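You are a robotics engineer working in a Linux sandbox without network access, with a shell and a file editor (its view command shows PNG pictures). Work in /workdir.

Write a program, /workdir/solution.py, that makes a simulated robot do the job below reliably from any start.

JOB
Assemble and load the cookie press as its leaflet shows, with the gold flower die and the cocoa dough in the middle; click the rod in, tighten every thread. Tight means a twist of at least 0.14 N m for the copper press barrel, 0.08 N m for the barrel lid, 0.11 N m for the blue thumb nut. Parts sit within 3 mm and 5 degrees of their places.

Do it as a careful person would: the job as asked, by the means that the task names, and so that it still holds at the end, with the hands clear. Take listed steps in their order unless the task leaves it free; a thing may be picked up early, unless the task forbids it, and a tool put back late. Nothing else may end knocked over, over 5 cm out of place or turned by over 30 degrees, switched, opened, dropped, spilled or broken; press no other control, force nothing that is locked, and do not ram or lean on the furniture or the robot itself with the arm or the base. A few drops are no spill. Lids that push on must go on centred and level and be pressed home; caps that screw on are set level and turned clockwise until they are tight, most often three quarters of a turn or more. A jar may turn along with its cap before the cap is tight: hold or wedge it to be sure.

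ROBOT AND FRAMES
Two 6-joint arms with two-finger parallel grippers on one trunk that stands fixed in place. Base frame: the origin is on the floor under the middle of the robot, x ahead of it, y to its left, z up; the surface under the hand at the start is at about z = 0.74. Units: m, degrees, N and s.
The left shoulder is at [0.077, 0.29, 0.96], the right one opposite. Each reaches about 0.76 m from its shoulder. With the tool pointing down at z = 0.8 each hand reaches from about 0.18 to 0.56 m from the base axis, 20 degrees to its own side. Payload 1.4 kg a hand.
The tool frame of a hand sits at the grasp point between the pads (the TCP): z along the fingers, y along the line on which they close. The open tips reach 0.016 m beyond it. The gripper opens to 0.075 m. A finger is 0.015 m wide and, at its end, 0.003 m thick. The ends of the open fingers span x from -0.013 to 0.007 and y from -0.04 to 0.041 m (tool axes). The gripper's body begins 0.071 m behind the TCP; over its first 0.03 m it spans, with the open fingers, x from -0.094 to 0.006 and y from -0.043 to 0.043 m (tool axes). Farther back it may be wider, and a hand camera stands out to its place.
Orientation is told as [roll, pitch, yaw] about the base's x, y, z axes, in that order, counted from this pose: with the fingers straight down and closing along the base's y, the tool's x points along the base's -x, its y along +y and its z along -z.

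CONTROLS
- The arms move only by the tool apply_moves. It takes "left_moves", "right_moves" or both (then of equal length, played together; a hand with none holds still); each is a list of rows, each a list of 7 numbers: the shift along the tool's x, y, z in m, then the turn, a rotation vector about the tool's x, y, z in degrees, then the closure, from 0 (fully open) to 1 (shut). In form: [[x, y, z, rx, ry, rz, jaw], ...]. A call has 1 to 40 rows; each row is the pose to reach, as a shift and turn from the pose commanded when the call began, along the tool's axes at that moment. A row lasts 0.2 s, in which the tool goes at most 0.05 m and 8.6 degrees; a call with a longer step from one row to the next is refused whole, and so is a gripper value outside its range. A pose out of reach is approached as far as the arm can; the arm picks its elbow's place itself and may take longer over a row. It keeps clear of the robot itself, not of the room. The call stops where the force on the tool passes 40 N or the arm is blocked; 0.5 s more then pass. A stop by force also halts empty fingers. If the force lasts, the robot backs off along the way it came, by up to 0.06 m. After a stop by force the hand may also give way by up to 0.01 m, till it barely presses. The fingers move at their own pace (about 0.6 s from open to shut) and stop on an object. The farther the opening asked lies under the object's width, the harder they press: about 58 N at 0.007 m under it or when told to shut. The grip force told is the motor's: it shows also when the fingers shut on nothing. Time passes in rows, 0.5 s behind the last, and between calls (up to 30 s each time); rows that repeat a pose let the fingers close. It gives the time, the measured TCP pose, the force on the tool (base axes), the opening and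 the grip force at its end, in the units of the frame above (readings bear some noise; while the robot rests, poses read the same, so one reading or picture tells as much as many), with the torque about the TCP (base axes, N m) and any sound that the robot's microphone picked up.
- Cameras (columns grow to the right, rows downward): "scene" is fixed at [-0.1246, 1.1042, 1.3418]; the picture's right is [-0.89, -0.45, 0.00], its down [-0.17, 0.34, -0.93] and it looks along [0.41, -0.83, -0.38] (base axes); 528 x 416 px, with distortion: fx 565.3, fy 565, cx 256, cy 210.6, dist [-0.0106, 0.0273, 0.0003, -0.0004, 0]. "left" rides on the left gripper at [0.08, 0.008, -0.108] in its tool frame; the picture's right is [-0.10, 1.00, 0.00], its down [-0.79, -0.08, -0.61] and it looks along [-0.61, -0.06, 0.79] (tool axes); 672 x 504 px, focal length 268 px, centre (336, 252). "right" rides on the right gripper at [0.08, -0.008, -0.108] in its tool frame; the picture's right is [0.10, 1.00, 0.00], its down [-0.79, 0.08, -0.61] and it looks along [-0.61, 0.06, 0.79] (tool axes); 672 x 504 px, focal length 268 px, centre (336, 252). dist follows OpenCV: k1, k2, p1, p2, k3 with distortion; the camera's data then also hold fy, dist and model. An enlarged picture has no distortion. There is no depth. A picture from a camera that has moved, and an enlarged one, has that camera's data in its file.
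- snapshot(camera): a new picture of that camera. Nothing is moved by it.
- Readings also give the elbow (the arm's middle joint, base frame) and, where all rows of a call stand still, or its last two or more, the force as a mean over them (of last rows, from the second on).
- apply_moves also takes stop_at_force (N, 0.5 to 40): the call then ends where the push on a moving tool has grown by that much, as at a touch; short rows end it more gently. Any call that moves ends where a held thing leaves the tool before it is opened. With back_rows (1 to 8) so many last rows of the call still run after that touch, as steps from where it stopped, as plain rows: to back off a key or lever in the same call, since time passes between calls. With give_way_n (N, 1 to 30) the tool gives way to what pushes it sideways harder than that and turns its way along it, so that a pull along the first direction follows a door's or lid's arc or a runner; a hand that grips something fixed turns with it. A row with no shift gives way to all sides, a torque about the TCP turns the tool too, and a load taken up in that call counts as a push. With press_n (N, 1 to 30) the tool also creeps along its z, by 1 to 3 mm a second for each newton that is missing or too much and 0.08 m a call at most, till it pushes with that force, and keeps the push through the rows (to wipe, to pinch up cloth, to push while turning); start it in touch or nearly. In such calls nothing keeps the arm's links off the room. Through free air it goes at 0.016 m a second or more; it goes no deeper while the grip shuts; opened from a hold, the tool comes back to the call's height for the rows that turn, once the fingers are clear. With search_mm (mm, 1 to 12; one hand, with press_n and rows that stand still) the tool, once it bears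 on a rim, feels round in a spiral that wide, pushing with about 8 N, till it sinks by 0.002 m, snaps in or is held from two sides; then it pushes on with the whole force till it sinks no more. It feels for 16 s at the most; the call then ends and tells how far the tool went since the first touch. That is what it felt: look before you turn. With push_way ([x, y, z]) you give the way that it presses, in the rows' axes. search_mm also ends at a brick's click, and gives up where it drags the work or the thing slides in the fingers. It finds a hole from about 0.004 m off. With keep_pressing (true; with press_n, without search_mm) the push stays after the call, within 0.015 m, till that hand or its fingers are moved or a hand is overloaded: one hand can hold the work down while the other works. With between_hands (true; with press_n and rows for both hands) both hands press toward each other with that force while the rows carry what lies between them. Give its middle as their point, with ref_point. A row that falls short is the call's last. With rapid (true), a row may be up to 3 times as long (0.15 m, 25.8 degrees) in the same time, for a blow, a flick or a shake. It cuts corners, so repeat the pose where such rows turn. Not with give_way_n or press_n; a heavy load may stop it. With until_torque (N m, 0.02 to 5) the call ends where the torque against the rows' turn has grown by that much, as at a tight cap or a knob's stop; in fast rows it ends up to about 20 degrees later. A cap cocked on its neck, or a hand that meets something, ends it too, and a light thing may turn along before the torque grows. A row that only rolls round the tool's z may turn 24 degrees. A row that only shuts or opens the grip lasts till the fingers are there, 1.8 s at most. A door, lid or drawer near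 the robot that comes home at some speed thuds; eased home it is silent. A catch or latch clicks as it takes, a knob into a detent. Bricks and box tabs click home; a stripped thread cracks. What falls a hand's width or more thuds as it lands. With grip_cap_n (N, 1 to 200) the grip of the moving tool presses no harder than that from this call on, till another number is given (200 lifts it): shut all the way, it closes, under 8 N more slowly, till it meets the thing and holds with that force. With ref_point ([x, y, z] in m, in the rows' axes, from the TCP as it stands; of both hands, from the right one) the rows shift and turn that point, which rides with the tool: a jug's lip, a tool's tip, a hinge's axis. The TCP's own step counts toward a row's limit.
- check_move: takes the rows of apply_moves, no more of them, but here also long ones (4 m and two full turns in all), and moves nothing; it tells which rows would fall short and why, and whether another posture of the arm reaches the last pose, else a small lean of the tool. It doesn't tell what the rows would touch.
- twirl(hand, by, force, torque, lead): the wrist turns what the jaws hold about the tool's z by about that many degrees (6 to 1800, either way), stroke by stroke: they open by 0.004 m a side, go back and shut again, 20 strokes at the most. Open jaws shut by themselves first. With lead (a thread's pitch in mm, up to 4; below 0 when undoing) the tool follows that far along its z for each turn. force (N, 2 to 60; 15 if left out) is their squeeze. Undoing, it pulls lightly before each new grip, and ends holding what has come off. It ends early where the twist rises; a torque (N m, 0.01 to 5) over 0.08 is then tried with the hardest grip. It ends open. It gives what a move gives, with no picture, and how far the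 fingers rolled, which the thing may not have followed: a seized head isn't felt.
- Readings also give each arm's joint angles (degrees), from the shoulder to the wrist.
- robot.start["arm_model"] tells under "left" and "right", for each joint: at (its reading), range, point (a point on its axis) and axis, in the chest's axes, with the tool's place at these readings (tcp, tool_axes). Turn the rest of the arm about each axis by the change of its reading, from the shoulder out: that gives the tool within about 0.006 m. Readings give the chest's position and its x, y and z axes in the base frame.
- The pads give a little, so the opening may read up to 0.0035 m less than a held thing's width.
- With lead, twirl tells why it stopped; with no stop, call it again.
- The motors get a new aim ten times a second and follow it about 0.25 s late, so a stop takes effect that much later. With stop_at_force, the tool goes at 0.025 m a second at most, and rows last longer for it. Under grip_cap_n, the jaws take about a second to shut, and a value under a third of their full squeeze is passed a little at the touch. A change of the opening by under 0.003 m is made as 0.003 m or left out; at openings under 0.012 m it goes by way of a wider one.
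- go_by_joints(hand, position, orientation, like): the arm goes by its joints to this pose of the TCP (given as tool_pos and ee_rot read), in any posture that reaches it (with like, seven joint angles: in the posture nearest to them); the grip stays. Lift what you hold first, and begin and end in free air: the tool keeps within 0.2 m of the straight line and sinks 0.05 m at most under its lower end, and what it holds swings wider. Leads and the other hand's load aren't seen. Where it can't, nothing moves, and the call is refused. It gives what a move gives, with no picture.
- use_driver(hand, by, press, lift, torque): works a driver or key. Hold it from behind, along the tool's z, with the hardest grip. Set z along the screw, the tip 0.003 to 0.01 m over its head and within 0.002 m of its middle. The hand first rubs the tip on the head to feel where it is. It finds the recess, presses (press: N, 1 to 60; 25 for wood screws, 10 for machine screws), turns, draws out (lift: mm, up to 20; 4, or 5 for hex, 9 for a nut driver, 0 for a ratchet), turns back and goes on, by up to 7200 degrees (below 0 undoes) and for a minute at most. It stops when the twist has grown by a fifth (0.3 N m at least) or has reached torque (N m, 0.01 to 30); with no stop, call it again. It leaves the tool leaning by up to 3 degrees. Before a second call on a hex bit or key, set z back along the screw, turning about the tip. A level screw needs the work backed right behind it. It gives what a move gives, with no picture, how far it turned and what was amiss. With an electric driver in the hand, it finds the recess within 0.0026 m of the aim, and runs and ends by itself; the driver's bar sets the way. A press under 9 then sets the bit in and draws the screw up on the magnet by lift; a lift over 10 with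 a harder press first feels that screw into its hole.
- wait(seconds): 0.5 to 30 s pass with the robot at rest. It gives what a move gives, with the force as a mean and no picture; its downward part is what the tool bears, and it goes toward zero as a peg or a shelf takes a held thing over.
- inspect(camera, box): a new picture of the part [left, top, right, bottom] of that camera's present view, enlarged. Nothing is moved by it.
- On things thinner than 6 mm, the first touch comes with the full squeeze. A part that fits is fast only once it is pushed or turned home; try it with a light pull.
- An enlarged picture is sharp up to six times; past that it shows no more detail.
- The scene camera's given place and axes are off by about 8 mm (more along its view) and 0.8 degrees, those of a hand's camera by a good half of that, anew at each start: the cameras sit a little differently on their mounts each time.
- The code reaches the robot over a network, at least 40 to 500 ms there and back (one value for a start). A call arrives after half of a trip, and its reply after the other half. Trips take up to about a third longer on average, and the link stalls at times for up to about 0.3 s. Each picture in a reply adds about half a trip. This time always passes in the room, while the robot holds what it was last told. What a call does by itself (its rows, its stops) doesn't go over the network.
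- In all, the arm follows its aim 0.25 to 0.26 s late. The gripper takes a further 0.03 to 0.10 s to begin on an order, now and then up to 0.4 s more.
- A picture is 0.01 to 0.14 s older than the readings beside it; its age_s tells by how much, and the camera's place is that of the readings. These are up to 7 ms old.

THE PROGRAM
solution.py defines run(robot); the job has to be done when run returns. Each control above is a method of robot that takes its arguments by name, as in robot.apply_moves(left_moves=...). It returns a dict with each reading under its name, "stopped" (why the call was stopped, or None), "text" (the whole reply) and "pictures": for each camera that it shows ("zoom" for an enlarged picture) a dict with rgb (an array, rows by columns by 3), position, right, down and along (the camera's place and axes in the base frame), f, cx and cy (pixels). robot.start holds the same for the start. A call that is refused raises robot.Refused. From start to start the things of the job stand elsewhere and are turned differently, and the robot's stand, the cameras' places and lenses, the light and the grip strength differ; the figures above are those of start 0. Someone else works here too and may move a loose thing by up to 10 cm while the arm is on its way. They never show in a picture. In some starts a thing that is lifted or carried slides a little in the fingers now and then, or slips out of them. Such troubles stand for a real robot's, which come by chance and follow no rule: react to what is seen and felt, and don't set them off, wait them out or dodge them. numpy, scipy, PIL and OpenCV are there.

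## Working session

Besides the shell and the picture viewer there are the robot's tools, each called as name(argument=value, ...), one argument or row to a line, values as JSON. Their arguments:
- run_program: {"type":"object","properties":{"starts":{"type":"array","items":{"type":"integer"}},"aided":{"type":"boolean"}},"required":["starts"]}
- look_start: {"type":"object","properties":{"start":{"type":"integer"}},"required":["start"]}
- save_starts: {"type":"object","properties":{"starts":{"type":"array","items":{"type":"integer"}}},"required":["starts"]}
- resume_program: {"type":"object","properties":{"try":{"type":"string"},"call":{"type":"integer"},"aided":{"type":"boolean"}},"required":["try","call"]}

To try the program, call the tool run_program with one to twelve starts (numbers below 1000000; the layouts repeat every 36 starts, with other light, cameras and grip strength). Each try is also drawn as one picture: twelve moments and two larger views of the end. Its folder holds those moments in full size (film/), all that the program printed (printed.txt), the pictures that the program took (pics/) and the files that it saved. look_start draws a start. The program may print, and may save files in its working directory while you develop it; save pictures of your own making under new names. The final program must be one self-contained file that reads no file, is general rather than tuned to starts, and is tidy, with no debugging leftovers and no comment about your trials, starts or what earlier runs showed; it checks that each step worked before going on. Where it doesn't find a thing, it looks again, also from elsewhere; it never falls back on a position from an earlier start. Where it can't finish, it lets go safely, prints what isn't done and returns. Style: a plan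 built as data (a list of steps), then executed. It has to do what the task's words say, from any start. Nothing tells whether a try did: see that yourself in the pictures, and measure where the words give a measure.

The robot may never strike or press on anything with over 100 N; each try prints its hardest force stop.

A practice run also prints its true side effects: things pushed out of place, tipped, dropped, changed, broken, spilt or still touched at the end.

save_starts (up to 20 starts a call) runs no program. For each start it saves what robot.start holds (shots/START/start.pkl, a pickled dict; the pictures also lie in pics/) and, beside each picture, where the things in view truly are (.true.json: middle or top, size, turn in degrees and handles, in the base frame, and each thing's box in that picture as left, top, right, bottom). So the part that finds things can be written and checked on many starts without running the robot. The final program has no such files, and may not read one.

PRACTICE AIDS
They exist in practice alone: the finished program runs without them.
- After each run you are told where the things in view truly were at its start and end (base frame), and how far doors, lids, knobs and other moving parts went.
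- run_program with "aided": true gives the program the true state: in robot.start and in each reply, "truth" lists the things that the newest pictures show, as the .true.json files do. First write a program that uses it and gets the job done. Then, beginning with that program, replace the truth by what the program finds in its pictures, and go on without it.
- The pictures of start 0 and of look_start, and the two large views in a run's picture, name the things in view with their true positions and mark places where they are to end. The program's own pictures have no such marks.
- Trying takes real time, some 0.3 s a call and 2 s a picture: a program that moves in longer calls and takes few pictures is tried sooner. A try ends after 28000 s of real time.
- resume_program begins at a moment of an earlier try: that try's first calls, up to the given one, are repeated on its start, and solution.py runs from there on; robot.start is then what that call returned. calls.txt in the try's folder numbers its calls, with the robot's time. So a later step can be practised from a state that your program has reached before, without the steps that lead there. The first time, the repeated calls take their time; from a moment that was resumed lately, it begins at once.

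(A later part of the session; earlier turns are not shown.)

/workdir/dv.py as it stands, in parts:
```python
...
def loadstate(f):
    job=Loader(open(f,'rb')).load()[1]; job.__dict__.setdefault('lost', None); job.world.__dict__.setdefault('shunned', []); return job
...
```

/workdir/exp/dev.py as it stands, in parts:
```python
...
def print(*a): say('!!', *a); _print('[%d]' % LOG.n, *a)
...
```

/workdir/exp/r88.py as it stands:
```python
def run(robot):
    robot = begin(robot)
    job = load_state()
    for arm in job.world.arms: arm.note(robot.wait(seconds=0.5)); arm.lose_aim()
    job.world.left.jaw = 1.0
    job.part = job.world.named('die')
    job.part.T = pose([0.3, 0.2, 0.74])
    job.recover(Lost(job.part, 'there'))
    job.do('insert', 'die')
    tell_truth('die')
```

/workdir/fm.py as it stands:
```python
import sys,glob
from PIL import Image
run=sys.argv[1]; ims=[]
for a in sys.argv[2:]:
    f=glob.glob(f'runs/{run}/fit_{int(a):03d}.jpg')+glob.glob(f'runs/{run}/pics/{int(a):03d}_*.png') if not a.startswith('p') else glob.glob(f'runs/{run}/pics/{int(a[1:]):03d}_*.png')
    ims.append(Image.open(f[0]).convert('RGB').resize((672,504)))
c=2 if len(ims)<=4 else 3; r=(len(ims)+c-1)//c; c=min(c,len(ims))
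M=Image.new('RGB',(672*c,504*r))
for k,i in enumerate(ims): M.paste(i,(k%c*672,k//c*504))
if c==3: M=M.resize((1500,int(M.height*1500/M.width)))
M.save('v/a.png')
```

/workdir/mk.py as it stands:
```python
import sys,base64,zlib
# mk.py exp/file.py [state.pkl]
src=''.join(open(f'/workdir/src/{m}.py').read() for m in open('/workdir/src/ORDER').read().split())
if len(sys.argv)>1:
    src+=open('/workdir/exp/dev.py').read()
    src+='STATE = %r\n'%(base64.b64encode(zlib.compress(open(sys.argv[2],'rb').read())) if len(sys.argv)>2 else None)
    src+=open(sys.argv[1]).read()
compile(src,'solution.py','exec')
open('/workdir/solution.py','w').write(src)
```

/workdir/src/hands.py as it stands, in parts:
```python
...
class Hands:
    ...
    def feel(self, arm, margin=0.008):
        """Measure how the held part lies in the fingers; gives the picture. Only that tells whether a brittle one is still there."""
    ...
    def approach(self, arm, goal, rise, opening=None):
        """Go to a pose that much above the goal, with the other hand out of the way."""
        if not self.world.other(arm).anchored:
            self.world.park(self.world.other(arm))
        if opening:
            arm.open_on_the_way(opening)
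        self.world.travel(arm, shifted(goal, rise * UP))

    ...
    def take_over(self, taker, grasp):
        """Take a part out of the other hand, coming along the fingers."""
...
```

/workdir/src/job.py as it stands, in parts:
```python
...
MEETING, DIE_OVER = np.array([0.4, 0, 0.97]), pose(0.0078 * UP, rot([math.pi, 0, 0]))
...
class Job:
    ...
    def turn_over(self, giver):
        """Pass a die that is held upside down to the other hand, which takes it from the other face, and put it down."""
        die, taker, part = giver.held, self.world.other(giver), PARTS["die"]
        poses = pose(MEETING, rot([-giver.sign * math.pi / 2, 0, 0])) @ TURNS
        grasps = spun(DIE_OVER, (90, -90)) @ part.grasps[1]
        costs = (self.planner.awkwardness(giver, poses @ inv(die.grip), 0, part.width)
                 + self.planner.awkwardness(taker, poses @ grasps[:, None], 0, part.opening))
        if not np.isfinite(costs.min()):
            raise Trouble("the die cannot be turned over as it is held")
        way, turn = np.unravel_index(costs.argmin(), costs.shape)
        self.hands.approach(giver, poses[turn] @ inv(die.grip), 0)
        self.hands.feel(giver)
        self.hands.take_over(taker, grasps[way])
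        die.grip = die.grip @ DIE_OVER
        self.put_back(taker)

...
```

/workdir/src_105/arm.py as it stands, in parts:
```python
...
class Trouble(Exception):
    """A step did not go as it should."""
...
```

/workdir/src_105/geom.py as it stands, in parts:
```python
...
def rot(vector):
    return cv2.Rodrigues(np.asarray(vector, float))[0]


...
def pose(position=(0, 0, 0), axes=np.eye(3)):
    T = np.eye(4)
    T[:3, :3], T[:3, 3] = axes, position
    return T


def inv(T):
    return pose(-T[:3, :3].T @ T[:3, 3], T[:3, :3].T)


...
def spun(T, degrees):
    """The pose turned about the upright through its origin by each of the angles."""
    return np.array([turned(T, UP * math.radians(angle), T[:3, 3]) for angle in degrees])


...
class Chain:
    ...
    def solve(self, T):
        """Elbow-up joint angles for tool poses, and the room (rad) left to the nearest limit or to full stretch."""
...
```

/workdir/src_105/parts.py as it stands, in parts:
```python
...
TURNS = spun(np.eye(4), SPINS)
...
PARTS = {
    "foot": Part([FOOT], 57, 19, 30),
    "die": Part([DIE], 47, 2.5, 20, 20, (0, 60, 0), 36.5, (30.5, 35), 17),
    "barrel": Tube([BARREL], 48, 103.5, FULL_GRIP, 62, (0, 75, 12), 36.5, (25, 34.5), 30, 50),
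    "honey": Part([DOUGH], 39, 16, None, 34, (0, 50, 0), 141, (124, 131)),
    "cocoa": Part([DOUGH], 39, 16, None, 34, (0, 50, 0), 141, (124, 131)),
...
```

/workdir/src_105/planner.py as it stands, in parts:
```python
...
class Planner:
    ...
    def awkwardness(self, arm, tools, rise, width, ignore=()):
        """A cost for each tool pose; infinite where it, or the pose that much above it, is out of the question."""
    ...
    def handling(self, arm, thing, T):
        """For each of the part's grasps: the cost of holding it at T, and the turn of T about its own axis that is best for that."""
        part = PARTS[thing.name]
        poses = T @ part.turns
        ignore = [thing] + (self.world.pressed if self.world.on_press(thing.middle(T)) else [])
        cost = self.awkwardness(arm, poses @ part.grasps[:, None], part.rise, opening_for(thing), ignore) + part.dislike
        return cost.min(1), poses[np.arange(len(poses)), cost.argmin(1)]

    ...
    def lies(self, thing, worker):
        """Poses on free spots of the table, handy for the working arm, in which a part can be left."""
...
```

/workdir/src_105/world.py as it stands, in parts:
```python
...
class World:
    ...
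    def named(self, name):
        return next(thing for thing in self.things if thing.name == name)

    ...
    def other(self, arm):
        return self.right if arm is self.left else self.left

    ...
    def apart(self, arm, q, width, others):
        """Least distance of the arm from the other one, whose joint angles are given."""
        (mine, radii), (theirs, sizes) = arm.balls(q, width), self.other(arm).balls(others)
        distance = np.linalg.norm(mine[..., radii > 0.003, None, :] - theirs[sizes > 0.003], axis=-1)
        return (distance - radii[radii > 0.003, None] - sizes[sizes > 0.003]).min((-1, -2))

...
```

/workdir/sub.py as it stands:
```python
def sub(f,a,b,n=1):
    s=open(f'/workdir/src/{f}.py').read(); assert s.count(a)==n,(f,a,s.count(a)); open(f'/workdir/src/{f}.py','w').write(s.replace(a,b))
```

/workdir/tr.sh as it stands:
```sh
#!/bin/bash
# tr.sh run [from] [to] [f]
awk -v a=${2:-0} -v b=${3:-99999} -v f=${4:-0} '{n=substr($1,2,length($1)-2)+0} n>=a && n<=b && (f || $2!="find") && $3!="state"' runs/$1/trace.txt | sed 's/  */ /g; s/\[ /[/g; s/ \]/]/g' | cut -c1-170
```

```bash
cd /workdir && cat src/planner.py src/eyes.py src/sight.py
```

```text
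HOLDS = np.array([pose(0.158 * UP, hand_axes(yaw, -lean)) @ pose([0, 0, -0.008]) for yaw in range(0, 360, 10) for lean in (86, 92)])
HOLD_WAY = 0.06


def azimuth(way):
    return math.degrees(math.atan2(way[1], way[0]))


class Move:
    """One way to carry a part: the arm, the part's pose as it is taken, the grasp, and the pose that it is brought to."""

    def __init__(self, cost, arm=None, start=None, grasp=None, end=None):
        self.cost, self.arm, self.start, self.grasp, self.end = cost, arm, start, grasp, end


class Planner:
    """Chooses arms, grasps and places."""

    def __init__(self, world):
        self.world = world
        self.site = None

    def awkwardness(self, arm, tools, rise, width, ignore=()):
        """A cost for each tool pose; infinite where it, or the pose that much above it, is out of the question."""
        flat = tools.reshape(-1, 4, 4)
        both = np.stack([flat, flat + pose(rise * UP) - np.eye(4)])
        q, room = arm.chain.solve(both)
        room = room.min(0)
        sight = np.linspace(PAD, arm.mount[:3, 3], 8)[1:5]
        cost = np.full(len(flat), np.inf)
        fit = np.flatnonzero((room > 0.05) & (flat[:, 2, 2] < 0.1))
        if len(fit):
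            clear = self.world.clearance(arm, q[:, fit], width, ignore=ignore, alone=True).min(0)
            lean = np.degrees(np.arccos(-flat[fit, 2, 2].clip(-1, 1)))
            camera = (both[1, fit] @ arm.mount)[:, 0, 3]
            farther = both[1, fit]
            farther[:, :2, 3] += 0.01 * unit(farther[:, :2, 3] - arm.base[:2])
            points = np.einsum("kij,nj->kni", flat[fit, :3, :3], sight) + flat[fit, None, :3, 3]
            blind = np.any([other.distance(points).min(1) < 0.003 for other in self.world.standing() if other not in ignore], 0)
            cost[fit] = np.where(clear > 0.003, (lean / 20) ** 2 + 0.02 / np.maximum(clear, 0.001) + 0.15 / room[fit]
                                 + 0.3 * q[0, fit, 5] ** 2 + 0.7 * (q[0, fit, 4] - math.pi / 2) ** 2
                                 + 100 * np.maximum(0.18 - camera, 0) + 3 * blind + 6 * (arm.chain.solve(farther)[1] < 0.03), np.inf)
        for goal in self.world.shunned:
            cost += 8 * (np.linalg.norm((both - goal)[..., :3, :] * [1, 1, 1, 20], axis=(-1, -2)).min(0) < 0.7)
        return cost.reshape(tools.shape[:-2])

    def handling(self, arm, thing, T):
        """For each of the part's grasps: the cost of holding it at T, and the turn of T about its own axis that is best for that."""
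        part = PARTS[thing.name]
        poses = T @ part.turns
        ignore = [thing] + (self.world.pressed if self.world.on_press(thing.middle(T)) else [])
        cost = self.awkwardness(arm, poses @ part.grasps[:, None], part.rise, opening_for(thing), ignore) + part.dislike
        return cost.min(1), poses[np.arange(len(poses)), cost.argmin(1)]

    def fitting(self, arm, thing, ends):
        """For each of the part's grasps: the cost of putting it into the press, and the best of the poses at its entry."""
        part = PARTS[thing.name]
        rise = max(self.world.top() - ends[0, 2, 3], 0) + 0.012
        cost = self.awkwardness(arm, ends @ part.grasps[:, None], rise, part.opening, [thing] + self.world.pressed)
        cost[~part.fit] = np.inf
        return cost.min(1), ends[cost.argmin(1)]

    def best_move(self, thing, starts, ends):
        """The cheapest pairing of what handling or fitting gave for each arm."""
        moves = [Move(here[k] + there[k], arm, start[k], grasp, end[k])
                 for arm, (here, start), (there, end) in zip(self.world.arms, starts, ends)
                 for k, grasp in enumerate(PARTS[thing.name].grasps)]
        return min(moves, key=lambda move: move.cost)

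    def each_arm(self, method, *arguments):
        return [method(arm, *arguments) for arm in self.world.arms]

    def free_spots(self, thing, obstacles, margin, spacing):
        points = GRID[::spacing, ::spacing].reshape(-1, 2)
        points = np.c_[points, np.full(len(points), TABLE + 0.003)]
        room = np.min([other.distance(points) for other in obstacles if other is not thing], 0)
        return points[(self.world.inside(points) > margin + 0.015) & (room > margin)] - 0.003 * UP

    def lies(self, thing, worker):
        """Poses on free spots of the table, handy for the working arm, in which a part can be left."""
        half = {"barrel": 0.03, "handle": 0.03}.get(thing.name, thing.body[0][0].radius)
        spots = self.free_spots(thing, self.world.standing(), half + 0.018, 6)
        spots = spots[np.linalg.norm(spots - self.site, axis=1) > 0.09 + half]
        far = [np.linalg.norm(spots - arm.base, axis=1) for arm in (worker, self.world.other(worker))]
        order, chosen = np.argsort(np.abs(far[0] - 0.4) + np.maximum(far[1] - 0.48, 0) * 0.5), []
        for spot in spots[order]:
            if len(chosen) < 14 and all(np.linalg.norm(spot - other) > 0.035 for other in chosen):
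                chosen.append(spot)
        if thing.name not in ("barrel", "handle"):
            return [pose(spot) for spot in chosen]
        flat = LOOKS[thing.name].lies[0]
        found = [T @ flat for spot in chosen for T in spun(pose(spot), azimuth(worker.base - spot) + np.arange(-90, 91, 30))]
        others = [other for other in self.world.standing() if other is not thing]
        return [T for T in found if min(other.distance(thing.corners(T)).min() for other in others) > 0.012
                and self.world.inside(thing.corners(T)).min() > 0.025]

    def detour(self, thing, worker, ends):
        """The best move to a free spot from which the part can then be brought to the ends; its cost counts both legs."""
        starts, best = self.each_arm(self.handling, thing, thing.T), Move(np.inf)
        for lie in self.lies(thing, worker):
            there = self.each_arm(self.handling, thing, lie)
            move = self.best_move(thing, starts, there)
            move.cost = 3.5 + 0.3 * move.cost + self.best_move(thing, there, ends).cost
            best = min(best, move, key=lambda move: move.cost)
        return best

    def free_way(self, arm, thing, length):
        """The level shift of that length for which a hand, and a thing that may come along with it, have the most room."""
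        ways = length * np.array([heading(angle) for angle in range(0, 360, 30)])
        ignore = [thing, arm.held] + self.world.pressed
        room = np.min([other.distance(thing.corners() + ways[:, None]).min(1) for other in self.world.standing() if other not in ignore], 0)
        costs = self.awkwardness(arm, np.array([shifted(arm.tool, way) for way in ways]), 0, arm.width, ignore)
        return ways[np.argmin(np.minimum(costs, 100) + 0.1 / np.maximum(room, 0.001))]

    def sweep(self, arm, thing, point, other=None, margin=0.002):
        """The widest range of yaws, clockwise, through which a hand can turn a part at a point.

        other gives the joint angles of the other arm if it is near."""
        yaws = azimuth(point - arm.base) + np.arange(140, -141, -5)
        q, room = arm.chain.solve(spun(pose(point), yaws) @ THREADS[thing.name].grasp)
        width = PARTS[thing.name].opening
        ignore = [thing] + [near for near in self.world.standing() if np.linalg.norm((near.middle() - point)[:2]) < 0.03]
        good = (room > 0.03 + 6 * margin) & (self.world.clearance(arm, q, width, ignore=ignore, alone=True) > 0.012)
        if other is not None:
            good &= self.world.apart(arm, q, width, other) > 0.012
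        runs, count = ndimage.label(good)
        return yaws[runs == np.argmax(np.bincount(runs[good]))][1:-1] if count else yaws[:0]

    def hold(self, worker, point, handles, margin=0.002):
        """For each yaw of the handle: the cost and the pose of the other hand's best hold of the rod.

        The fingers pass under the handle only from its side."""
        holder, nut = self.world.other(worker), self.world.named("nut")
        tools, costs = pose(point) @ HOLDS, np.full(len(HOLDS), np.inf)
        q, room = holder.chain.solve(np.stack([tools @ pose([0, 0, -back]) for back in (0, 0.02, HOLD_WAY)]))
        gone = [thing for thing in self.world.things if thing.name in PARTS]
        for k in np.flatnonzero(room.min(0) > 0.03 + 3 * margin):
            clear = self.world.clearance(holder, q[:, k], PARTS["rod"].opening, ignore=gone, alone=True).min()
            strokes = self.sweep(worker, nut, point + PARTS["nut"].rest * UP, q[0, k], margin) if clear > margin else []
            if len(strokes) > 8 + 500 * margin:
                costs[k] = 80 / len(strokes) + 0.15 / room[:, k].min() + 0.01 / clear + 0.7 * (q[0, k, 4] - math.pi / 2) ** 2
        askew = np.abs(wrap(np.subtract.outer(handles, [azimuth(tool[:3, 2]) for tool in tools]) + 90, 180))
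        costs = np.where(askew < 30, costs + (askew / 18) ** 2, np.inf)
        return costs.min(1), tools[costs.argmin(1)]

    def reach(self, thing, worker, parts, site=None):
        """The cost of taking a part when its turn comes: with those before it gone, and the press at the site if one is given.

        The rod cannot be put down on the way, so the same hand has to get it into the press."""
        world, now = self.world, self.world.things
        world.things = [other for other in now if other.name != "foot" and other not in parts[:parts.index(thing)]]
        if site is not None:
            world.things.append(Thing("press", pose(site), [FOOT] if thing.name in ("die", "barrel") else WHOLE_PRESS))
        costs = []
        for arm in world.arms:
            cost = self.handling(arm, thing, thing.T)[0]
            if thing.name == "rod" and site is not None:
                ends = pose(site + PARTS["rod"].entry * UP) @ TURNS @ PARTS["rod"].grasps[:, None]
                cost = cost + self.awkwardness(arm, ends, 0.02, 0.02, world.things[-1:]).min(1) - 4 * (arm is not worker)
            costs.append(cost.min() + 4 * (arm is not worker))
        world.things = now
        return min(*costs, np.inf if thing.name == "rod" and site is not None else 60)

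    def choose_site(self):
        """Where the press is built, by which arm, and the parts that have to be cleared away from there first."""
        world = self.world
        foot = world.named("foot")
        parts = [thing for name in list(PARTS)[1:] for thing in world.things if thing.name == name]
        loose = [thing for thing in parts if thing.name in ("barrel", "piston", "lid", "handle", "nut")]
        spots = self.free_spots(foot, [thing for thing in world.things if thing not in loose], 0.052, 4)
        crowd = sum(np.clip((0.1 - thing.distance(spots + 0.005 * UP)) / 0.03, 0, 1.5) for thing in loose)
        ranked = []
        for worker in world.arms:
            far = [np.linalg.norm((spots - arm.base)[:, :2], axis=1) for arm in (worker, world.other(worker))]
            cost = ((far[0] - 0.3) / 0.035) ** 2 + (np.maximum(0.54 - far[1], 0) / 0.03) ** 2 + (np.maximum(far[1] - 0.68, 0) / 0.03) ** 2
            cost += np.maximum(0.3 - spots[:, 0], 0) / 0.03 + np.maximum(0.08 - world.inside(spots), 0) / 0.02
            ranked += [(own + crowding, own, worker, spot) for own, crowding, spot in zip(cost, crowd, spots) if own < 12]
        unhindered = {(thing, arm): self.reach(thing, arm, parts) for thing in parts for arm in {entry[2] for entry in ranked}}
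        best, tried = (np.inf,), []
        for _, cost, worker, spot in sorted(ranked, key=first):
            if len(tried) >= 14 and np.isfinite(best[0]) or any(np.linalg.norm(spot - other) < 0.02 for other in tried):
                continue
            tried.append(spot)
            cost += self.hold(worker, spot, np.arange(0, 180, 10), 0.01)[0].reshape(2, -1).min(0).max()
            cost += 0.3 * self.awkwardness(worker, spun(pose(spot), SPINS) @ PARTS["foot"].grasps[1], 0.03, 0.073, loose + [foot]).min()
            in_the_way = []
            for thing in parts if np.isfinite(cost) else []:
                reach = self.reach(thing, worker, parts, spot)
                if thing in loose and (reach > unhindered[thing, worker] + 5 or thing.distance(spot + 0.005 * UP) < 0.062):
                    in_the_way.append(thing)
                cost += 0.4 * (unhindered[thing, worker] + 6 if thing in in_the_way else reach)
            best = min(best, (cost, spot, worker, in_the_way), key=first)
        if not np.isfinite(best[0]):
            raise Trouble("there is no room to build the press")
        self.site = best[1]
        return best[2:]


def opening_for(thing):
    return 0.06 if thing.name == "handle" else PARTS[thing.name].opening


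SURVEY = {
    "left": [(2, 14, 76, 71, 101, -87), (60, -7, 109, 74, 119, -69), (13, 2, 91, 80, 92, -13), (12, 23, 65, 81, 83, -13),
             (38, -6, 85, 81, 98, 21), (-3, 8, 88, 77, 81, 34), (22, -10, 101, 81, 87, 39), (40, 11, 85, 80, 94, 73),
             (3, 20, 61, 80, 74, 83), (10, 46, 58, 76, 90, 55), (45, 45, 58, 76, 100, -40), (-11, 45, 60, 80, 75, -80)],
    "right": [(45, 1, 101, 51, 112, -82), (62, 8, 82, 64, 114, -80), (20, 11, 72, 78, 87, -47), (37, 20, 69, 76, 88, -16),
              (41, 37, 41, 81, 76, 37), (34, 28, 60, 81, 66, 50), (39, 18, 76, 79, 80, 50), (13, 9, 88, 70, 60, 53),
              (58, 20, 66, 74, 90, 54), (35, 46, 58, 76, 90, 55), (57, 45, 58, 76, 100, -40), (22, 45, 60, 80, 75, -80)],
}
FROM_AFAR = np.array([0.003, 0.003, 0.0015, 0.01, 0.01, 0.12])
DIE_SEATS = [pose([x, 0, 0.02]) for x in (-0.08, 0, 0.08)]


class Eyes:
    """Finding the things on the table."""

    def __init__(self, world):
        self.world = world

    def look_round(self, arm, postures):
        pictures = []
        self.world.park(self.world.other(arm))
        for q in np.radians(postures):
            if not arm.held:
                arm.open_on_the_way(0.075)
            if self.world.clearance(arm, q[None])[0] > 0.03:
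                self.world.travel(arm, arm.chain.forward(q))
                pictures.append(arm.picture())
        return pictures

    def landmark(self, thing, pictures):
        """Sightings of a thing in pictures whose poses are still some degrees off: those on which most of them agree."""
        found = []
        for picture in pictures:
            for T, score in patches([picture], LOOKS[thing.name], 2):
                way = T[:3, 3] - picture.T[:3, 3]
                side = unit(np.cross(way, UP))
                thing.T = T
                fit = self.world.find(picture, thing, [0.004, 0.004, 0.06 * np.linalg.norm(way), 0.04, 0.04, 0.04],
                                      np.array([side, np.cross(unit(way), side), unit(way)]).T, count=2)
                if fit and fit.support > 0.55:
                    found.append((picture, fit, score * (fit.support - 0.5)))
        thing.T = None
        if not found:
            return []
        places = np.array([fit.T[:2, 3] for _, fit, _ in found])
        near = spatial.distance.cdist(places, places) < 0.045
        agreed = near[np.argmax(near @ [weight for _, _, weight in found])]
        thing.T = pose([*np.median(places[agreed], 0), TABLE])
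        return [(picture, thing, apply(inv(picture.T), thing.middle(fit.T))) for (picture, fit, _), ok in zip(found, agreed) if ok]

    def fits(self, thing, T, pictures, count):
        """Fits of a thing, put at T, in the pictures that show that place best."""
        i, j = np.rint((T[:2, 3] - GRID[0, 0]) / CELL).astype(int).clip(8, np.array(GRID.shape[:2]) - 9)
        weights = [from_above(picture, 0.012)[1][i - 8:i + 9, j - 8:j + 9].min() for picture in pictures]
        thing.T = T
        found = [(pictures[k], self.world.find(pictures[k], thing, FROM_AFAR, count=1))
                 for k in np.argsort(weights)[::-1][:count] if weights[k] > 0]
        return [(picture, fit) for picture, fit in found if fit]

    def weigh(self, thing, guess, pictures):
        """How well the edges bear out a thing near a guessed pose, and the pose that they agree on."""
        found = [fit for _, fit in self.fits(thing, guess, pictures, 5)]
        if not found:
            return 0.0, guess
        turn = np.median([rotvec(fit.T[:3, :3] @ guess[:3, :3].T)[2] for fit in found])
        shift = np.median([thing.middle(fit.T) for fit in found], 0) - thing.middle(guess)
        return np.mean([fit.merit for fit in found]), shifted(turned(guess, turn * UP, thing.middle(guess)), shift * [1, 1, 0])

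    def search(self, thing, pictures, near=None):
        """Find a thing by its colour and check it by its edges; near is a place and a distance to keep to."""
        look, before = LOOKS[thing.name], thing.T
        taken = [other for other in self.world.standing() if other is not thing and other.name not in BEDS.get(thing.name, ())
                 and not (thing.name == "foot" and other in self.world.pressed)]
        best = look.least, None
        for T, score in patches(pictures, look, 10, near):
            if any(other.distance(T[:3, 3] + look.height * UP) < 0.004 for other in taken):
                continue
            T = shifted(T, self.world.ground(thing, T[:3, 3]) * UP)
            tries = [self.weigh(thing, T @ lie, pictures) for lie in look.lies]
            tries.append(self.weigh(thing, max(tries, key=first)[1], pictures))
            best = max(best, *[(merit + 0.2 * score, T) for merit, T in tries], key=first)
            if best[0] > 0.88:
                break
        thing.T = before
        if best[1] is not None:
            self.world.move(thing, best[1])
        return best[1] is not None

    def look_for(self, thing):
        """Find a thing again, from those postures first that look at where it was."""
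        last, pictures = thing.middle(), []

        def askance(arm, posture):
            seen = apply(inv(arm.chain.forward(np.radians(posture)) @ arm.mount), last)
            return np.linalg.norm(seen[:2]) / max(seen[2], 0.01) + 4 * np.linalg.norm(seen)

        views = {arm: sorted(SURVEY[arm.side], key=lambda posture: askance(arm, posture)) for arm in self.world.arms}
        nearer, farther = sorted(views, key=lambda arm: (bool(arm.held), askance(arm, views[arm][0])))
        for arm, postures, near in ((nearer, views[nearer][:4], (last, 0.14)), (nearer, views[nearer][4:], (last, 0.25)),
                                    (farther, views[farther], None)):
            pictures += self.look_round(arm, postures)
            if pictures and self.search(thing, pictures, near):
                return True
        return False

    def take_stock(self, pictures):
        """Calibrate the arms and find everything in the pictures. Gives the names of what is missing."""
        world = self.world
        world.things = [Thing(name) for name in ("foot", "lid", "nut")]
        sightings = [sighting for thing in world.things for sighting in self.landmark(thing, pictures)]
        if len(sightings) < 8:
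            return ["foot"]
        world.calibrate(sightings, pictures)
        world.things, missing = [], []
        for name in ("die holder", "plate", "cocoa", "honey", "honey", "foot", "lid", "nut", "barrel", "rod holder", "handle", "piston"):
            thing = Thing(name)
            if name == "die holder":
                thing.body += [(DIE, seat) for seat in DIE_SEATS]
            bed = [other for other in world.things if other.name in BEDS.get(name, ())]
            if not self.search(thing, pictures, (bed[0].T[:3, 3], 0.075) if bed else None):
                missing.append(name)
                continue
            world.things.append(thing)
            if name == "die holder":
                self.sort_dies(thing, pictures)
            if name == "rod holder":
                world.things.append(Thing("rod", shifted(thing.T, 0.008 * UP)))
        marks = [thing for thing in world.things if thing.name not in ("rod", "barrel", "plate", "die holder")]
        world.calibrate([(picture, thing, apply(inv(picture.T), thing.middle(fit.T))) for thing in marks
                         for picture, fit in self.fits(thing, thing.T, pictures, 24) if fit.support > 0.55], pictures)
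        for thing in world.things:
            if thing.name in ("barrel", "plate", "die holder"):
                self.search(thing, pictures, (thing.middle(), 0.03))
        if not missing:
            world.named("rod").T[:2, 3] = world.named("rod holder").T[:2, 3]
        self.map_table(pictures)
        return missing

    def sort_dies(self, holder, pictures):
        gold = colour_map(pictures, LOOKS["die"].height, LOOKS["die"].colour)[0]
        seats = [holder.T @ seat for seat in DIE_SEATS]
        seats.sort(key=lambda T: -gold[np.linalg.norm(GRID - T[:2, 3], axis=-1) < 0.02].mean())
        holder.body = holder.body[:1]
        self.world.things += [Thing(name, T) for name, T in zip(("die", "other die", "other die"), seats)]

    def map_table(self, pictures):
        """The table's outline, and blocks for whatever else stands on it: a large one is the leaflet, leaning back."""
        share, weight = colour_map(pictures, 0.0, bare)
        free = cv2.morphologyEx(np.uint8(share > 0.5), cv2.MORPH_OPEN, np.ones((5, 5)))
        labels, _ = ndimage.label(free)
        top = labels == np.argmax(np.bincount(labels[labels > 0]))
        self.world.table = spatial.ConvexHull(GRID[top]).equations
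        known = np.zeros(top.shape, np.uint8)
        for thing in self.world.things:
            cv2.fillConvexPoly(known, cv2.convexHull(np.int32((thing.corners()[:, :2] - GRID[0, 0]) / CELL)[:, ::-1].copy()), 1)
        rest = (share < 0.3) & (weight > 0.05) & (self.world.inside(GRID) > 0.006) & (cv2.dilate(known, np.ones((7, 7))) == 0)
        labels, count = ndimage.label(cv2.morphologyEx(np.uint8(rest), cv2.MORPH_OPEN, np.ones((9, 9))))
        for cells in (GRID[labels == k + 1] for k in range(count)):
            plan = cells[spatial.ConvexHull(cells).vertices] * 1000
            height = 265 if np.ptp(cells[:, 1]) > 0.25 and len(cells) * CELL ** 2 > 0.025 else 45
            corners = np.vstack([np.c_[plan, np.zeros(len(plan))], np.c_[plan + [0.55 * height, 0], np.full(len(plan), height)]])
            self.world.things.append(Thing("clutter", pose(TABLE * UP), [Block(corners)]))


CELL = 0.003
GRID = np.dstack(np.meshgrid(np.arange(0.12, 0.9, CELL), np.arange(-0.42, 0.68, CELL), indexing="ij"))


def over(value, limit, softness=0.06):
    return 0.5 + 0.5 * np.tanh((value - limit) / softness)


def from_above(picture, height):
    """The picture laid on a level plane: colours (red/green, blue/green, brightness; logs, the table's taken off) and weights."""
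    if height not in picture.maps:
        points = np.dstack([GRID, np.full(GRID.shape[:2], TABLE + height)])
        seen = apply(inv(picture.T), points)
        pixels = picture.project(seen)
        shown = picture.shows(pixels) & (seen[..., 2] > 0.03) & ~picture.hides(pixels)
        far = np.linalg.norm(seen, axis=-1)
        weight = shown * ((picture.T[2, 3] - TABLE) / far) ** 3 * 0.3 / far
        r, g, b = np.moveaxis(np.log(picture.sample(picture.smooth(), pixels) + 8), -1, 0)
        colour = np.dstack([r - g, b - g, (r + g + b) / 3])
        middle = shown & (np.abs(GRID - [0.43, 0.15]) < [0.17, 0.28]).all(-1)
        colour -= np.median(colour[middle], 0) if middle.sum() > 300 else np.nan
        picture.maps[height] = np.float16(np.nan_to_num(colour)), np.float16(weight * np.isfinite(colour[..., 0]))
    return picture.maps[height]


def colour_map(pictures, height, test):
    """How far each cell passes a colour test, over all the pictures, and how well it was seen."""
    passed = weight = np.float32(0)
    for picture in pictures:
        colour, own = map(np.float32, from_above(picture, height))
        passed, weight = passed + test(*np.moveaxis(colour, -1, 0)) * own, weight + own
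    return passed / (weight + 1e-3), weight


def patches(pictures, look, count, near=None):
    """Level poses (best first) at which a patch of the look's colour and size stands out from what is round it."""
    share, _ = colour_map(pictures, look.height, look.colour)
    length, width = look.size
    half = int((length / 2 + 0.02) / CELL)
    offsets = np.dstack(np.mgrid[-half:half + 1, -half:half + 1]) * CELL
    yaws = np.radians(np.arange(0, 180, 1 / length if length > width else 180))
    scores = []
    for yaw in yaws:
        along, across = np.moveaxis(np.abs(offsets @ rot(yaw * UP)[:2, :2]), -1, 0)
        out = np.hypot(np.maximum(along - (length - width) / 2, 0), across) - width / 2
        inside, rim = out < -0.001, (out > 0.004) & (out < 0.016)
        scores.append(cv2.filter2D(share, -1, (inside / inside.sum() - rim / rim.sum()).astype(np.float32)))
    best, way = np.max(scores, 0), np.argmax(scores, 0)
    if near is not None:
        best[np.linalg.norm(GRID - near[0][:2], axis=-1) > near[1]] = 0
    found = []
    while len(found) < count and best.max() > 0.15:
        at = np.unravel_index(best.argmax(), best.shape)
        found.append((pose([*GRID[at], TABLE], rot(yaws[way[at]] * UP)), best[at]))
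        best[np.linalg.norm(GRID - GRID[at], axis=-1) < 0.4 * length + 0.01] = 0
    return found


class Look:
    """How a thing shows from above: a test of its colour, its size and the height it shows at (mm), the least merit
    with which a patch counts as this thing, and the ways it may lie."""

    def __init__(self, colour, size, height, least, lies=(np.eye(4),)):
        self.colour, self.least, self.lies = colour, least, lies
        self.size, self.height = np.array(size) / 1000, height / 1000


def blue(r, b, light):
    return over(b - r, 0.45)


def wooden(r, b, light):
    return over(r - b, 0.35) * over(-r, -0.36)


def bare(r, b, light):
    return over(-abs(r - b), -0.07, 0.02) * over(light, -0.7)


def lying(radius, length, slope):
    """The two ways in which a round thing lies along x, with its own x down."""
    flat = pose([0, 0, radius], rot([0, math.radians(90 - slope), 0])) @ pose([0, 0, -length / 2])
    return flat, pose(axes=rot(math.pi * UP)) @ flat


LOOKS = {
    "foot": Look(blue, (80, 80), 12, 0.57),
    "lid": Look(blue, (56, 56), 12, 0.57),
    "nut": Look(blue, (27, 27), 12, 0.65),
    "die holder": Look(lambda r, b, light: over(r - b, 0.12) / 2 + over(r - b, 0.35) / 2, (248, 60), 12, 0.64),
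    "die": Look(lambda r, b, light: over(-b - r, 0.3), (47, 47), 25, 0.6),
    "plate": Look(lambda r, b, light: np.clip(0.4 + 2.5 * light + 2 * np.clip(r - b, -0.2, 0.2), -0.5, 1), (164, 164), 10, 0.7),
    "cocoa": Look(lambda r, b, light: over(r, 0.19) * over(-light, 0.22, 0.1), (39, 39), 25, 0.78),
    "honey": Look(lambda r, b, light: over(-b, 0.22) * over(light, -0.15, 0.1), (39, 39), 25, 0.7),
    "barrel": Look(lambda r, b, light: over(r, 0.33) * over(-b, 0.22), (118, 50), 25, 0.6, lying(0.0252, 0.112, 1.5)),
    "rod holder": Look(wooden, (62, 62), 25, 0.8, spun(np.eye(4), range(0, 90, 10))),
    "handle": Look(lambda r, b, light: over(r, 0.17) * over(-light, 0.05, 0.1), (88, 20), 12, 0.74),
    "piston": Look(lambda r, b, light: np.clip(0.5 + 1.5 * light, -1, 1.5) * over(-abs(r - b), -0.2), (41, 41), 12, 0.62),
}
```

```bash
cd /workdir && cat > t91.py <<'E'
from dv import *
import time
for run in ['093_start88']+['106_start%d'%k for k in range(92,104)]:
    job=loadstate(f'runs/{run}/state_02.pkl'); W=job.world; P=job.planner
    die=W.named('die'); 
    t=time.time()
    L=P.lies(die,job.worker)
    out=[]
    for arm in W.arms:
        out.append(np.min([P.handling(arm,die,lie)[0] for lie in L],0))
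    print(run,job.worker.side,len(L),out[0].round(0),out[1].round(0),'%.1f'%(time.time()-t))
E
python3 t91.py
```

```text
093_start88 left 14 [3. 3. 3. 3. 4. 5. 6. 8. 9.] [inf inf inf inf  5.  5.  7.  8.  9.] 0.3
106_start92 left 14 [3. 3. 3. 3. 4. 5. 6. 8. 9.] [3. 3. 3. 3. 4. 5. 6. 8. 9.] 0.5
106_start93 left 14 [3. 3. 3. 3. 4. 5. 6. 8. 9.] [4. 4. 3. 4. 4. 5. 6. 7. 9.] 0.4
106_start94 left 14 [3. 3. 3. 3. 4. 5. 6. 8. 9.] [3. 3. 3. 3. 4. 5. 7. 8. 9.] 0.4
106_start95 left 14 [3. 3. 3. 3. 4. 5. 6. 7. 9.] [4. 3. 3. 3. 4. 5. 6. 7. 9.] 0.4
106_start96 left 14 [3. 3. 3. 3. 4. 5. 6. 8. 9.] [3. 3. 3. 3. 4. 5. 6. 7. 9.] 0.4
106_start97 left 14 [3. 3. 3. 3. 4. 5. 6. 7. 9.] [3. 3. 3. 3. 4. 5. 6. 7. 9.] 0.5
106_start98 left 14 [3. 3. 3. 3. 4. 5. 6. 7. 9.] [3. 3. 3. 3. 4. 5. 6. 7. 9.] 0.5
106_start99 left 14 [3. 3. 3. 3. 4. 5. 6. 8. 9.] [3. 3. 3. 3. 4. 5. 6. 8. 9.] 0.5
106_start100 left 14 [3. 3. 3. 3. 4. 5. 6. 7. 9.] [3. 3. 3. 3. 4. 5. 6. 7. 9.] 0.5
106_start101 left 14 [3. 3. 3. 3. 4. 5. 6. 8. 9.] [3. 3. 3. 3. 4. 5. 6. 7. 9.] 0.5
106_start102 left 14 [3. 3. 3. 3. 4. 5. 7. 8. 9.] [3. 3. 3. 3. 4. 5. 6. 7. 9.] 0.5
106_start103 left 14 [3. 3. 3. 3. 4. 5. 6. 7. 9.] [inf inf inf inf inf  6.  7.  8.  9.] 0.3
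```

```bash
cd /workdir && cat > e1.py <<'E'
from sub import sub
sub('job','''        die, taker, part = giver.held, self.world.other(giver), PARTS["die"]
        poses = pose(MEETING, rot([-giver.sign * math.pi / 2, 0, 0])) @ TURNS
        grasps = spun(DIE_OVER, (90, -90)) @ part.grasps[1]
        costs = (self.planner.awkwardness(giver, poses @ inv(die.grip), 0, part.width)
                 + self.planner.awkwardness(taker, poses @ grasps[:, None], 0, part.opening))
        if not np.isfinite(costs.min()):
            raise Trouble("the die cannot be turned over as it is held")
        way, turn = np.unravel_index(costs.argmin(), costs.shape)
        self.hands.approach(giver, poses[turn] @ inv(die.grip), 0)
        self.hands.feel(giver)
        self.hands.take_over(taker, grasps[way])
''','''        die, taker, part, planner = giver.held, self.world.other(giver), PARTS["die"], self.planner
        poses = pose(MEETING, rot([-giver.sign * math.pi / 2, 0, 0])) @ TURNS
        grasps = spun(DIE_OVER, (90, -90))[:, None] @ part.grasps
        down = np.min([planner.handling(taker, die, lie)[0] for lie in planner.lies(die, self.worker)], 0)
        costs = (planner.awkwardness(giver, poses @ inv(die.grip), 0, part.width) + 9 * down[:, None]
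                 + planner.awkwardness(taker, poses @ grasps[:, :, None], 0, part.opening))
        if not np.isfinite(costs.min()):
            raise Trouble("the die cannot be turned over as it is held")
        way, lean, turn = np.unravel_index(costs.argmin(), costs.shape)
        self.hands.approach(giver, poses[turn] @ inv(die.grip), 0)
        self.hands.feel(giver)
        self.hands.take_over(taker, grasps[way, lean])
''')
E
python3 e1.py; cat > t92.py <<'E'
from dv import *
for run in ['093_start88','106_start92','106_start103']:
  job=loadstate(f'runs/{run}/state_02.pkl'); W=job.world; planner=job.planner
  die=W.named('die'); part=PARTS['die']
  for giver in W.arms:
    for g in (1,3,6,8):
        taker=W.other(giver); grip=inv(part.grasps[g])
        poses = pose(MEETING, rot([-giver.sign * math.pi / 2, 0, 0])) @ TURNS
        grasps = spun(DIE_OVER, (90, -90))[:, None] @ part.grasps
        down = np.min([planner.handling(taker, die, lie)[0] for lie in planner.lies(die, job.worker)], 0)
        costs = (planner.awkwardness(giver, poses @ inv(grip), 0, part.width) + 9 * down[:, None]
                 + planner.awkwardness(taker, poses @ grasps[:, :, None], 0, part.opening))
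        way, lean, turn = np.unravel_index(costs.argmin(), costs.shape)
        qg=giver.chain.solve(poses[turn]@inv(grip))[0]; T=poses[turn]@grasps[way,lean]
        qt=taker.chain.solve(np.array([T,T@pose([0,0,-0.06])]))[0]
        giver.width=0.046; giver.jaw=1
        print(run,giver.side,g,'cost %.0f'%costs.min(),way,lean,turn,'apart',W.apart(taker,qt,part.opening,qg)*1000)
E
python3 t92.py
```

```text
093_start88 left 1 cost 81 0 4 21 apart [ 50.21 103.17]
093_start88 left 3 cost inf 0 0 0 apart [ 50.54 107.93]
093_start88 left 6 cost inf 0 0 0 apart [ 43.72 102.21]
093_start88 left 8 cost inf 0 0 0 apart [39.54 98.4 ]
093_start88 right 1 cost 65 0 0 1 apart [ 47.13 106.86]
093_start88 right 3 cost 62 0 0 22 apart [ 50.49 107.91]
093_start88 right 6 cost 57 0 0 21 apart [ 43.69 102.2 ]
093_start88 right 8 cost 55 0 0 21 apart [39.51 98.39]
106_start92 left 1 cost 68 1 0 23 apart [ 47.12 106.85]
106_start92 left 3 cost 64 1 1 3 apart [ 54.28 112.01]
106_start92 left 6 cost 58 1 1 4 apart [ 47.58 106.29]
106_start92 left 8 cost 56 1 1 4 apart [ 43.42 102.46]
106_start92 right 1 cost 65 0 0 1 apart [ 47.12 106.85]
106_start92 right 3 cost 62 0 0 22 apart [ 50.48 107.9 ]
106_start92 right 6 cost 56 0 0 20 apart [ 43.68 102.19]
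106_start92 right 8 cost 54 1 0 16 apart [39.48 98.36]
106_start103 left 1 cost 86 0 5 22 apart [48.17 99.49]
106_start103 left 3 cost 107 0 8 2 apart [46.45 91.04]
106_start103 left 6 cost 104 0 8 2 apart [39.45 85.51]
106_start103 left 8 cost 76 1 5 8 apart [40.9 91.3]
106_start103 right 1 cost 68 1 2 4 apart [ 54.08 110.3 ]
106_start103 right 3 cost 64 0 1 21 apart [ 54.31 112.04]
106_start103 right 6 cost 58 0 1 20 apart [ 47.63 106.33]
106_start103 right 8 cost 56 0 1 20 apart [ 43.47 102.49]
```

```bash
cd /workdir && cat > e1.py <<'E'
from sub import sub
sub('job','''        poses = pose(MEETING, rot([-giver.sign * math.pi / 2, 0, 0])) @ TURNS
''','''        facing = spun(pose(MEETING), (-40, -20, 0, 20, 40)) @ pose(axes=rot([-giver.sign * math.pi / 2, 0, 0]))
        poses = np.vstack(facing[:, None] @ TURNS)
''')
sub('job','+ 9 * down[:, None]','+ 3 * down[:, None]')
E
python3 e1.py; sed -i 's|        poses = pose(MEETING.*|        poses = np.vstack((spun(pose(MEETING), (-40, -20, 0, 20, 40)) @ pose(axes=rot([-giver.sign * math.pi / 2, 0, 0])))[:, None] @ TURNS)|; s/9 \* down/3 * down/' t92.py; time python3 t92.py
```

```text
093_start88 left 1 cost 48 0 5 95 apart [48.13 99.47]
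093_start88 left 3 cost 47 0 4 73 apart [ 53.67 104.37]
093_start88 left 6 cost 44 0 4 5 apart [47.15 98.67]
093_start88 left 8 cost 41 0 4 5 apart [43.07 94.83]
093_start88 right 1 cost 47 1 4 24 apart [ 50.22 103.19]
093_start88 right 3 cost 43 0 0 92 apart [ 50.48 107.9 ]
093_start88 right 6 cost 37 0 0 116 apart [ 43.68 102.19]
093_start88 right 8 cost 35 0 0 116 apart [39.49 98.37]
106_start92 left 1 cost 47 0 4 95 apart [ 50.2  103.16]
106_start92 left 3 cost 45 1 0 28 apart [ 50.48 107.9 ]
106_start92 left 6 cost 38 1 0 4 apart [ 43.68 102.2 ]
106_start92 left 8 cost 36 1 0 4 apart [39.5  98.39]
106_start92 right 1 cost 48 1 4 25 apart [ 50.22 103.18]
106_start92 right 3 cost 44 0 0 92 apart [ 50.46 107.89]
106_start92 right 6 cost 37 0 0 116 apart [ 43.66 102.18]
106_start92 right 8 cost 35 0 0 116 apart [39.48 98.36]
106_start103 left 1 cost 49 0 5 72 apart [48.17 99.46]
106_start103 left 3 cost 48 0 5 73 apart [ 51.78 100.75]
106_start103 left 6 cost 46 0 5 73 apart [45.05 95.01]
106_start103 left 8 cost 42 1 5 56 apart [40.9 91.3]
106_start103 right 1 cost 47 1 4 25 apart [ 50.3  103.23]
106_start103 right 3 cost 45 0 0 92 apart [ 50.51 107.92]
106_start103 right 6 cost 38 0 0 116 apart [ 43.7 102.2]
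106_start103 right 8 cost 36 0 0 116 apart [39.52 98.39]
real	0m6.712s
user	0m6.705s
sys	0m0.079s
```

```bash
cd /workdir && python3 mk.py exp/r88.py runs/093_start88/state_02.pkl && grep -c "" solution.py
```

```text
2509
```

resume_program(
  try="093_start88",
  call=81,
)

```text
start 88: the program ran to its end; ended at 276 s after 59 calls; force stops 0; side effects: none; picture: runs/108_start88/film.png
truly, at the start (base frame, m): cookie press foot middle [0.458, 0.165, 0.756], turned 153.0 degrees; flower die middle [0.411, 0.447, 0.763], turned -63.0 degrees; honey dough round middle [0.436, -0.001, 0.759], turned -90.0 degrees; cocoa dough round middle [0.374, 0.035, 0.759], turned -90.0 degrees; honey dough round middle [0.374, -0.036, 0.759], turned -90.0 degrees; press piston middle [0.512, 0.287, 0.753], turned 166.0 degrees; press handle middle [0.586, 0.252, 0.746], turned 81.0 degrees; copper press barrel middle [0.59, 0.408, 0.765], turned 81.0 degrees; piston rod middle [0.6, 0.114, 0.795], turned -105.0 degrees; barrel lid middle [0.356, 0.28, 0.751], turned -51.0 degrees; blue thumb nut middle [0.264, 0.102, 0.748], turned 83.0 degrees; dough plate middle [0.395, -0.001, 0.746], turned -90.0 degrees; star die middle [0.339, 0.41, 0.763], turned -63.0 degrees; die holder middle [0.411, 0.447, 0.75], turned -63.0 degrees; rod holder middle [0.6, 0.114, 0.756], turned -105.0 degrees; ribbon die middle [0.482, 0.483, 0.763], turned -63.0 degrees
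truly, at the end (base frame, m): cookie press foot middle [0.365, 0.181, 0.756], turned 153.0 degrees; flower die middle [0.365, 0.18, 0.76], turned -61.0 degrees; honey dough round middle [0.436, -0.001, 0.759], turned -90.0 degrees; cocoa dough round middle [0.374, 0.035, 0.759], turned -90.0 degrees; honey dough round middle [0.374, -0.036, 0.759], turned -90.0 degrees; press piston middle [0.512, 0.287, 0.753], turned 166.0 degrees; press handle middle [0.586, 0.252, 0.746], turned 81.0 degrees; copper press barrel middle [0.59, 0.408, 0.765], turned 81.0 degrees; piston rod middle [0.6, 0.114, 0.795], turned -105.0 degrees; barrel lid middle [0.356, 0.28, 0.751], turned -51.0 degrees; blue thumb nut middle [0.264, 0.102, 0.748], turned 83.0 degrees; dough plate middle [0.395, -0.001, 0.746], turned -90.0 degrees; star die middle [0.339, 0.41, 0.763], turned -63.0 degrees; rod holder middle [0.6, 0.114, 0.756], turned -105.0 degrees; die holder middle [0.411, 0.447, 0.75], turned -63.0 degrees; ribbon die middle [0.482, 0.483, 0.763], turned -63.0 degrees
```

```bash
cd /workdir && ./tr.sh 108_start88 0 200 | tail; ls runs/108_start88 | grep fit | tr '\n' ' '
```

```text
[85] in_place die False [0.4 -0.61 8.31] tilt 0.6
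[106] take die left cost 3.5 lean 0 w 46.3 f 16.4 grip err [-1. 0.1 0.79] [0.34 0.52 -0.62]
[113] sight die shift [0.14 0.77 -0.22] at [-2.66 -0.28 38.28]
[116] sight die shift [0.41 0.14 0.01] at [-0.25 -0.93 36.11]
[118] sight die shift [-0.33 -0.09 0.49] at [-0.02 -0.44 36.12]
[121] lower from 37.2 to 31.2 reached 32.9 off [-0.05 -0.78] tilt 0.6 F [1. -0.6 1.1]
[122] sight die shift [0.11 -0.36 -0.16] at [-0.23 -0.32 31.91]
[127] in_place die True [-0.26 -0.35 19.01] tilt 0.3
fit_077.jpg fit_078.jpg fit_079.jpg fit_081.jpg fit_082.jpg fit_084.jpg fit_085.jpg fit_098.jpg fit_101.jpg fit_106.jpg fit_107.jpg fit_109.jpg fit_110.jpg fit_113.jpg fit_116.jpg fit_118.jpg fit_122.jpg fit_125.jpg fit_126.jpg fit_127.jpg 
```

View /workdir/runs/108_start88/film.png

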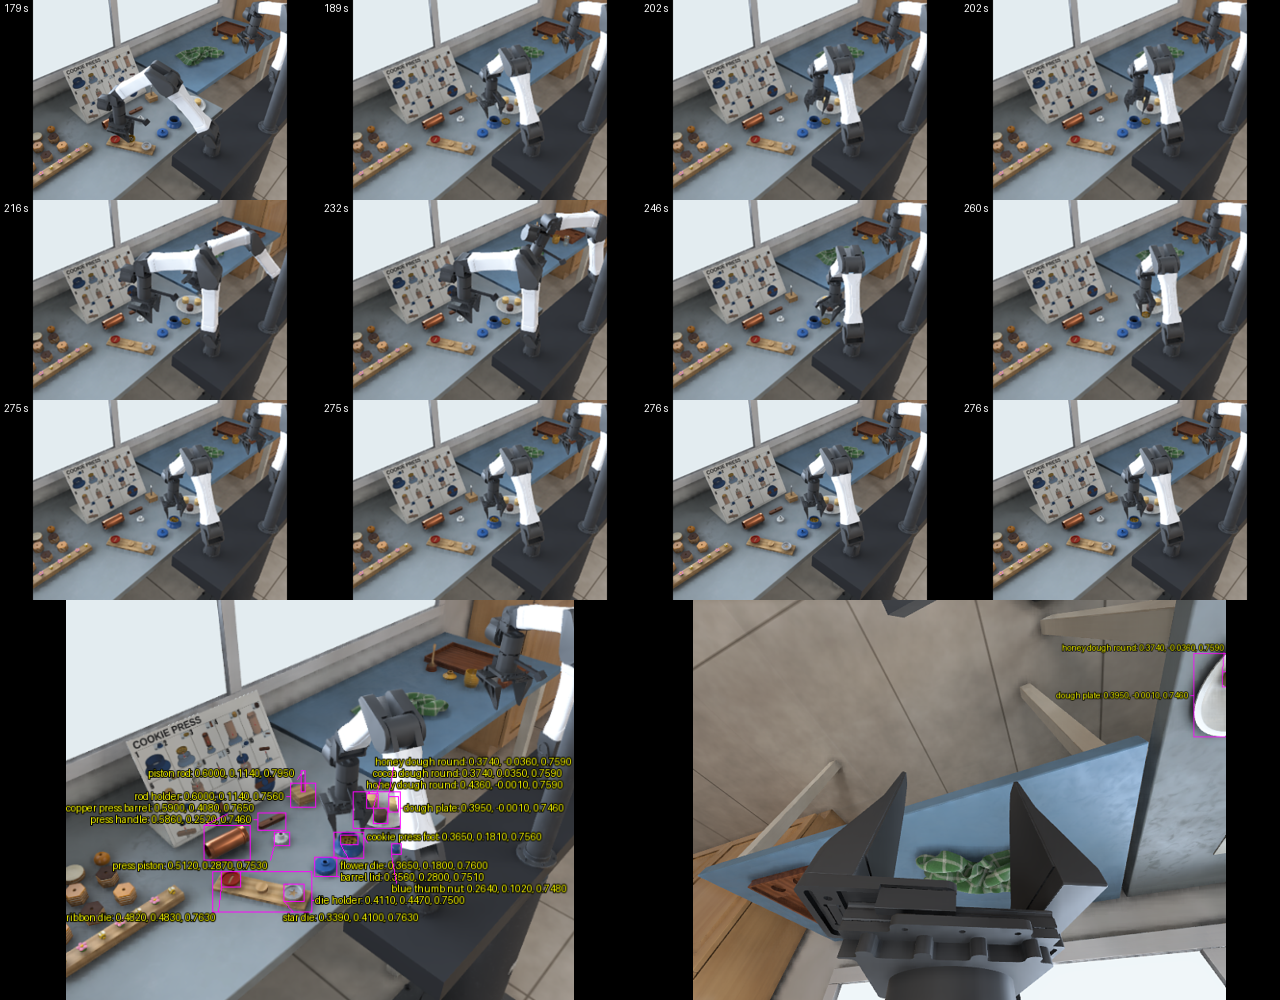

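```bash
cd /workdir && python3 fm.py 108_start88 106 107 122 127
```

```text
(no output)
```

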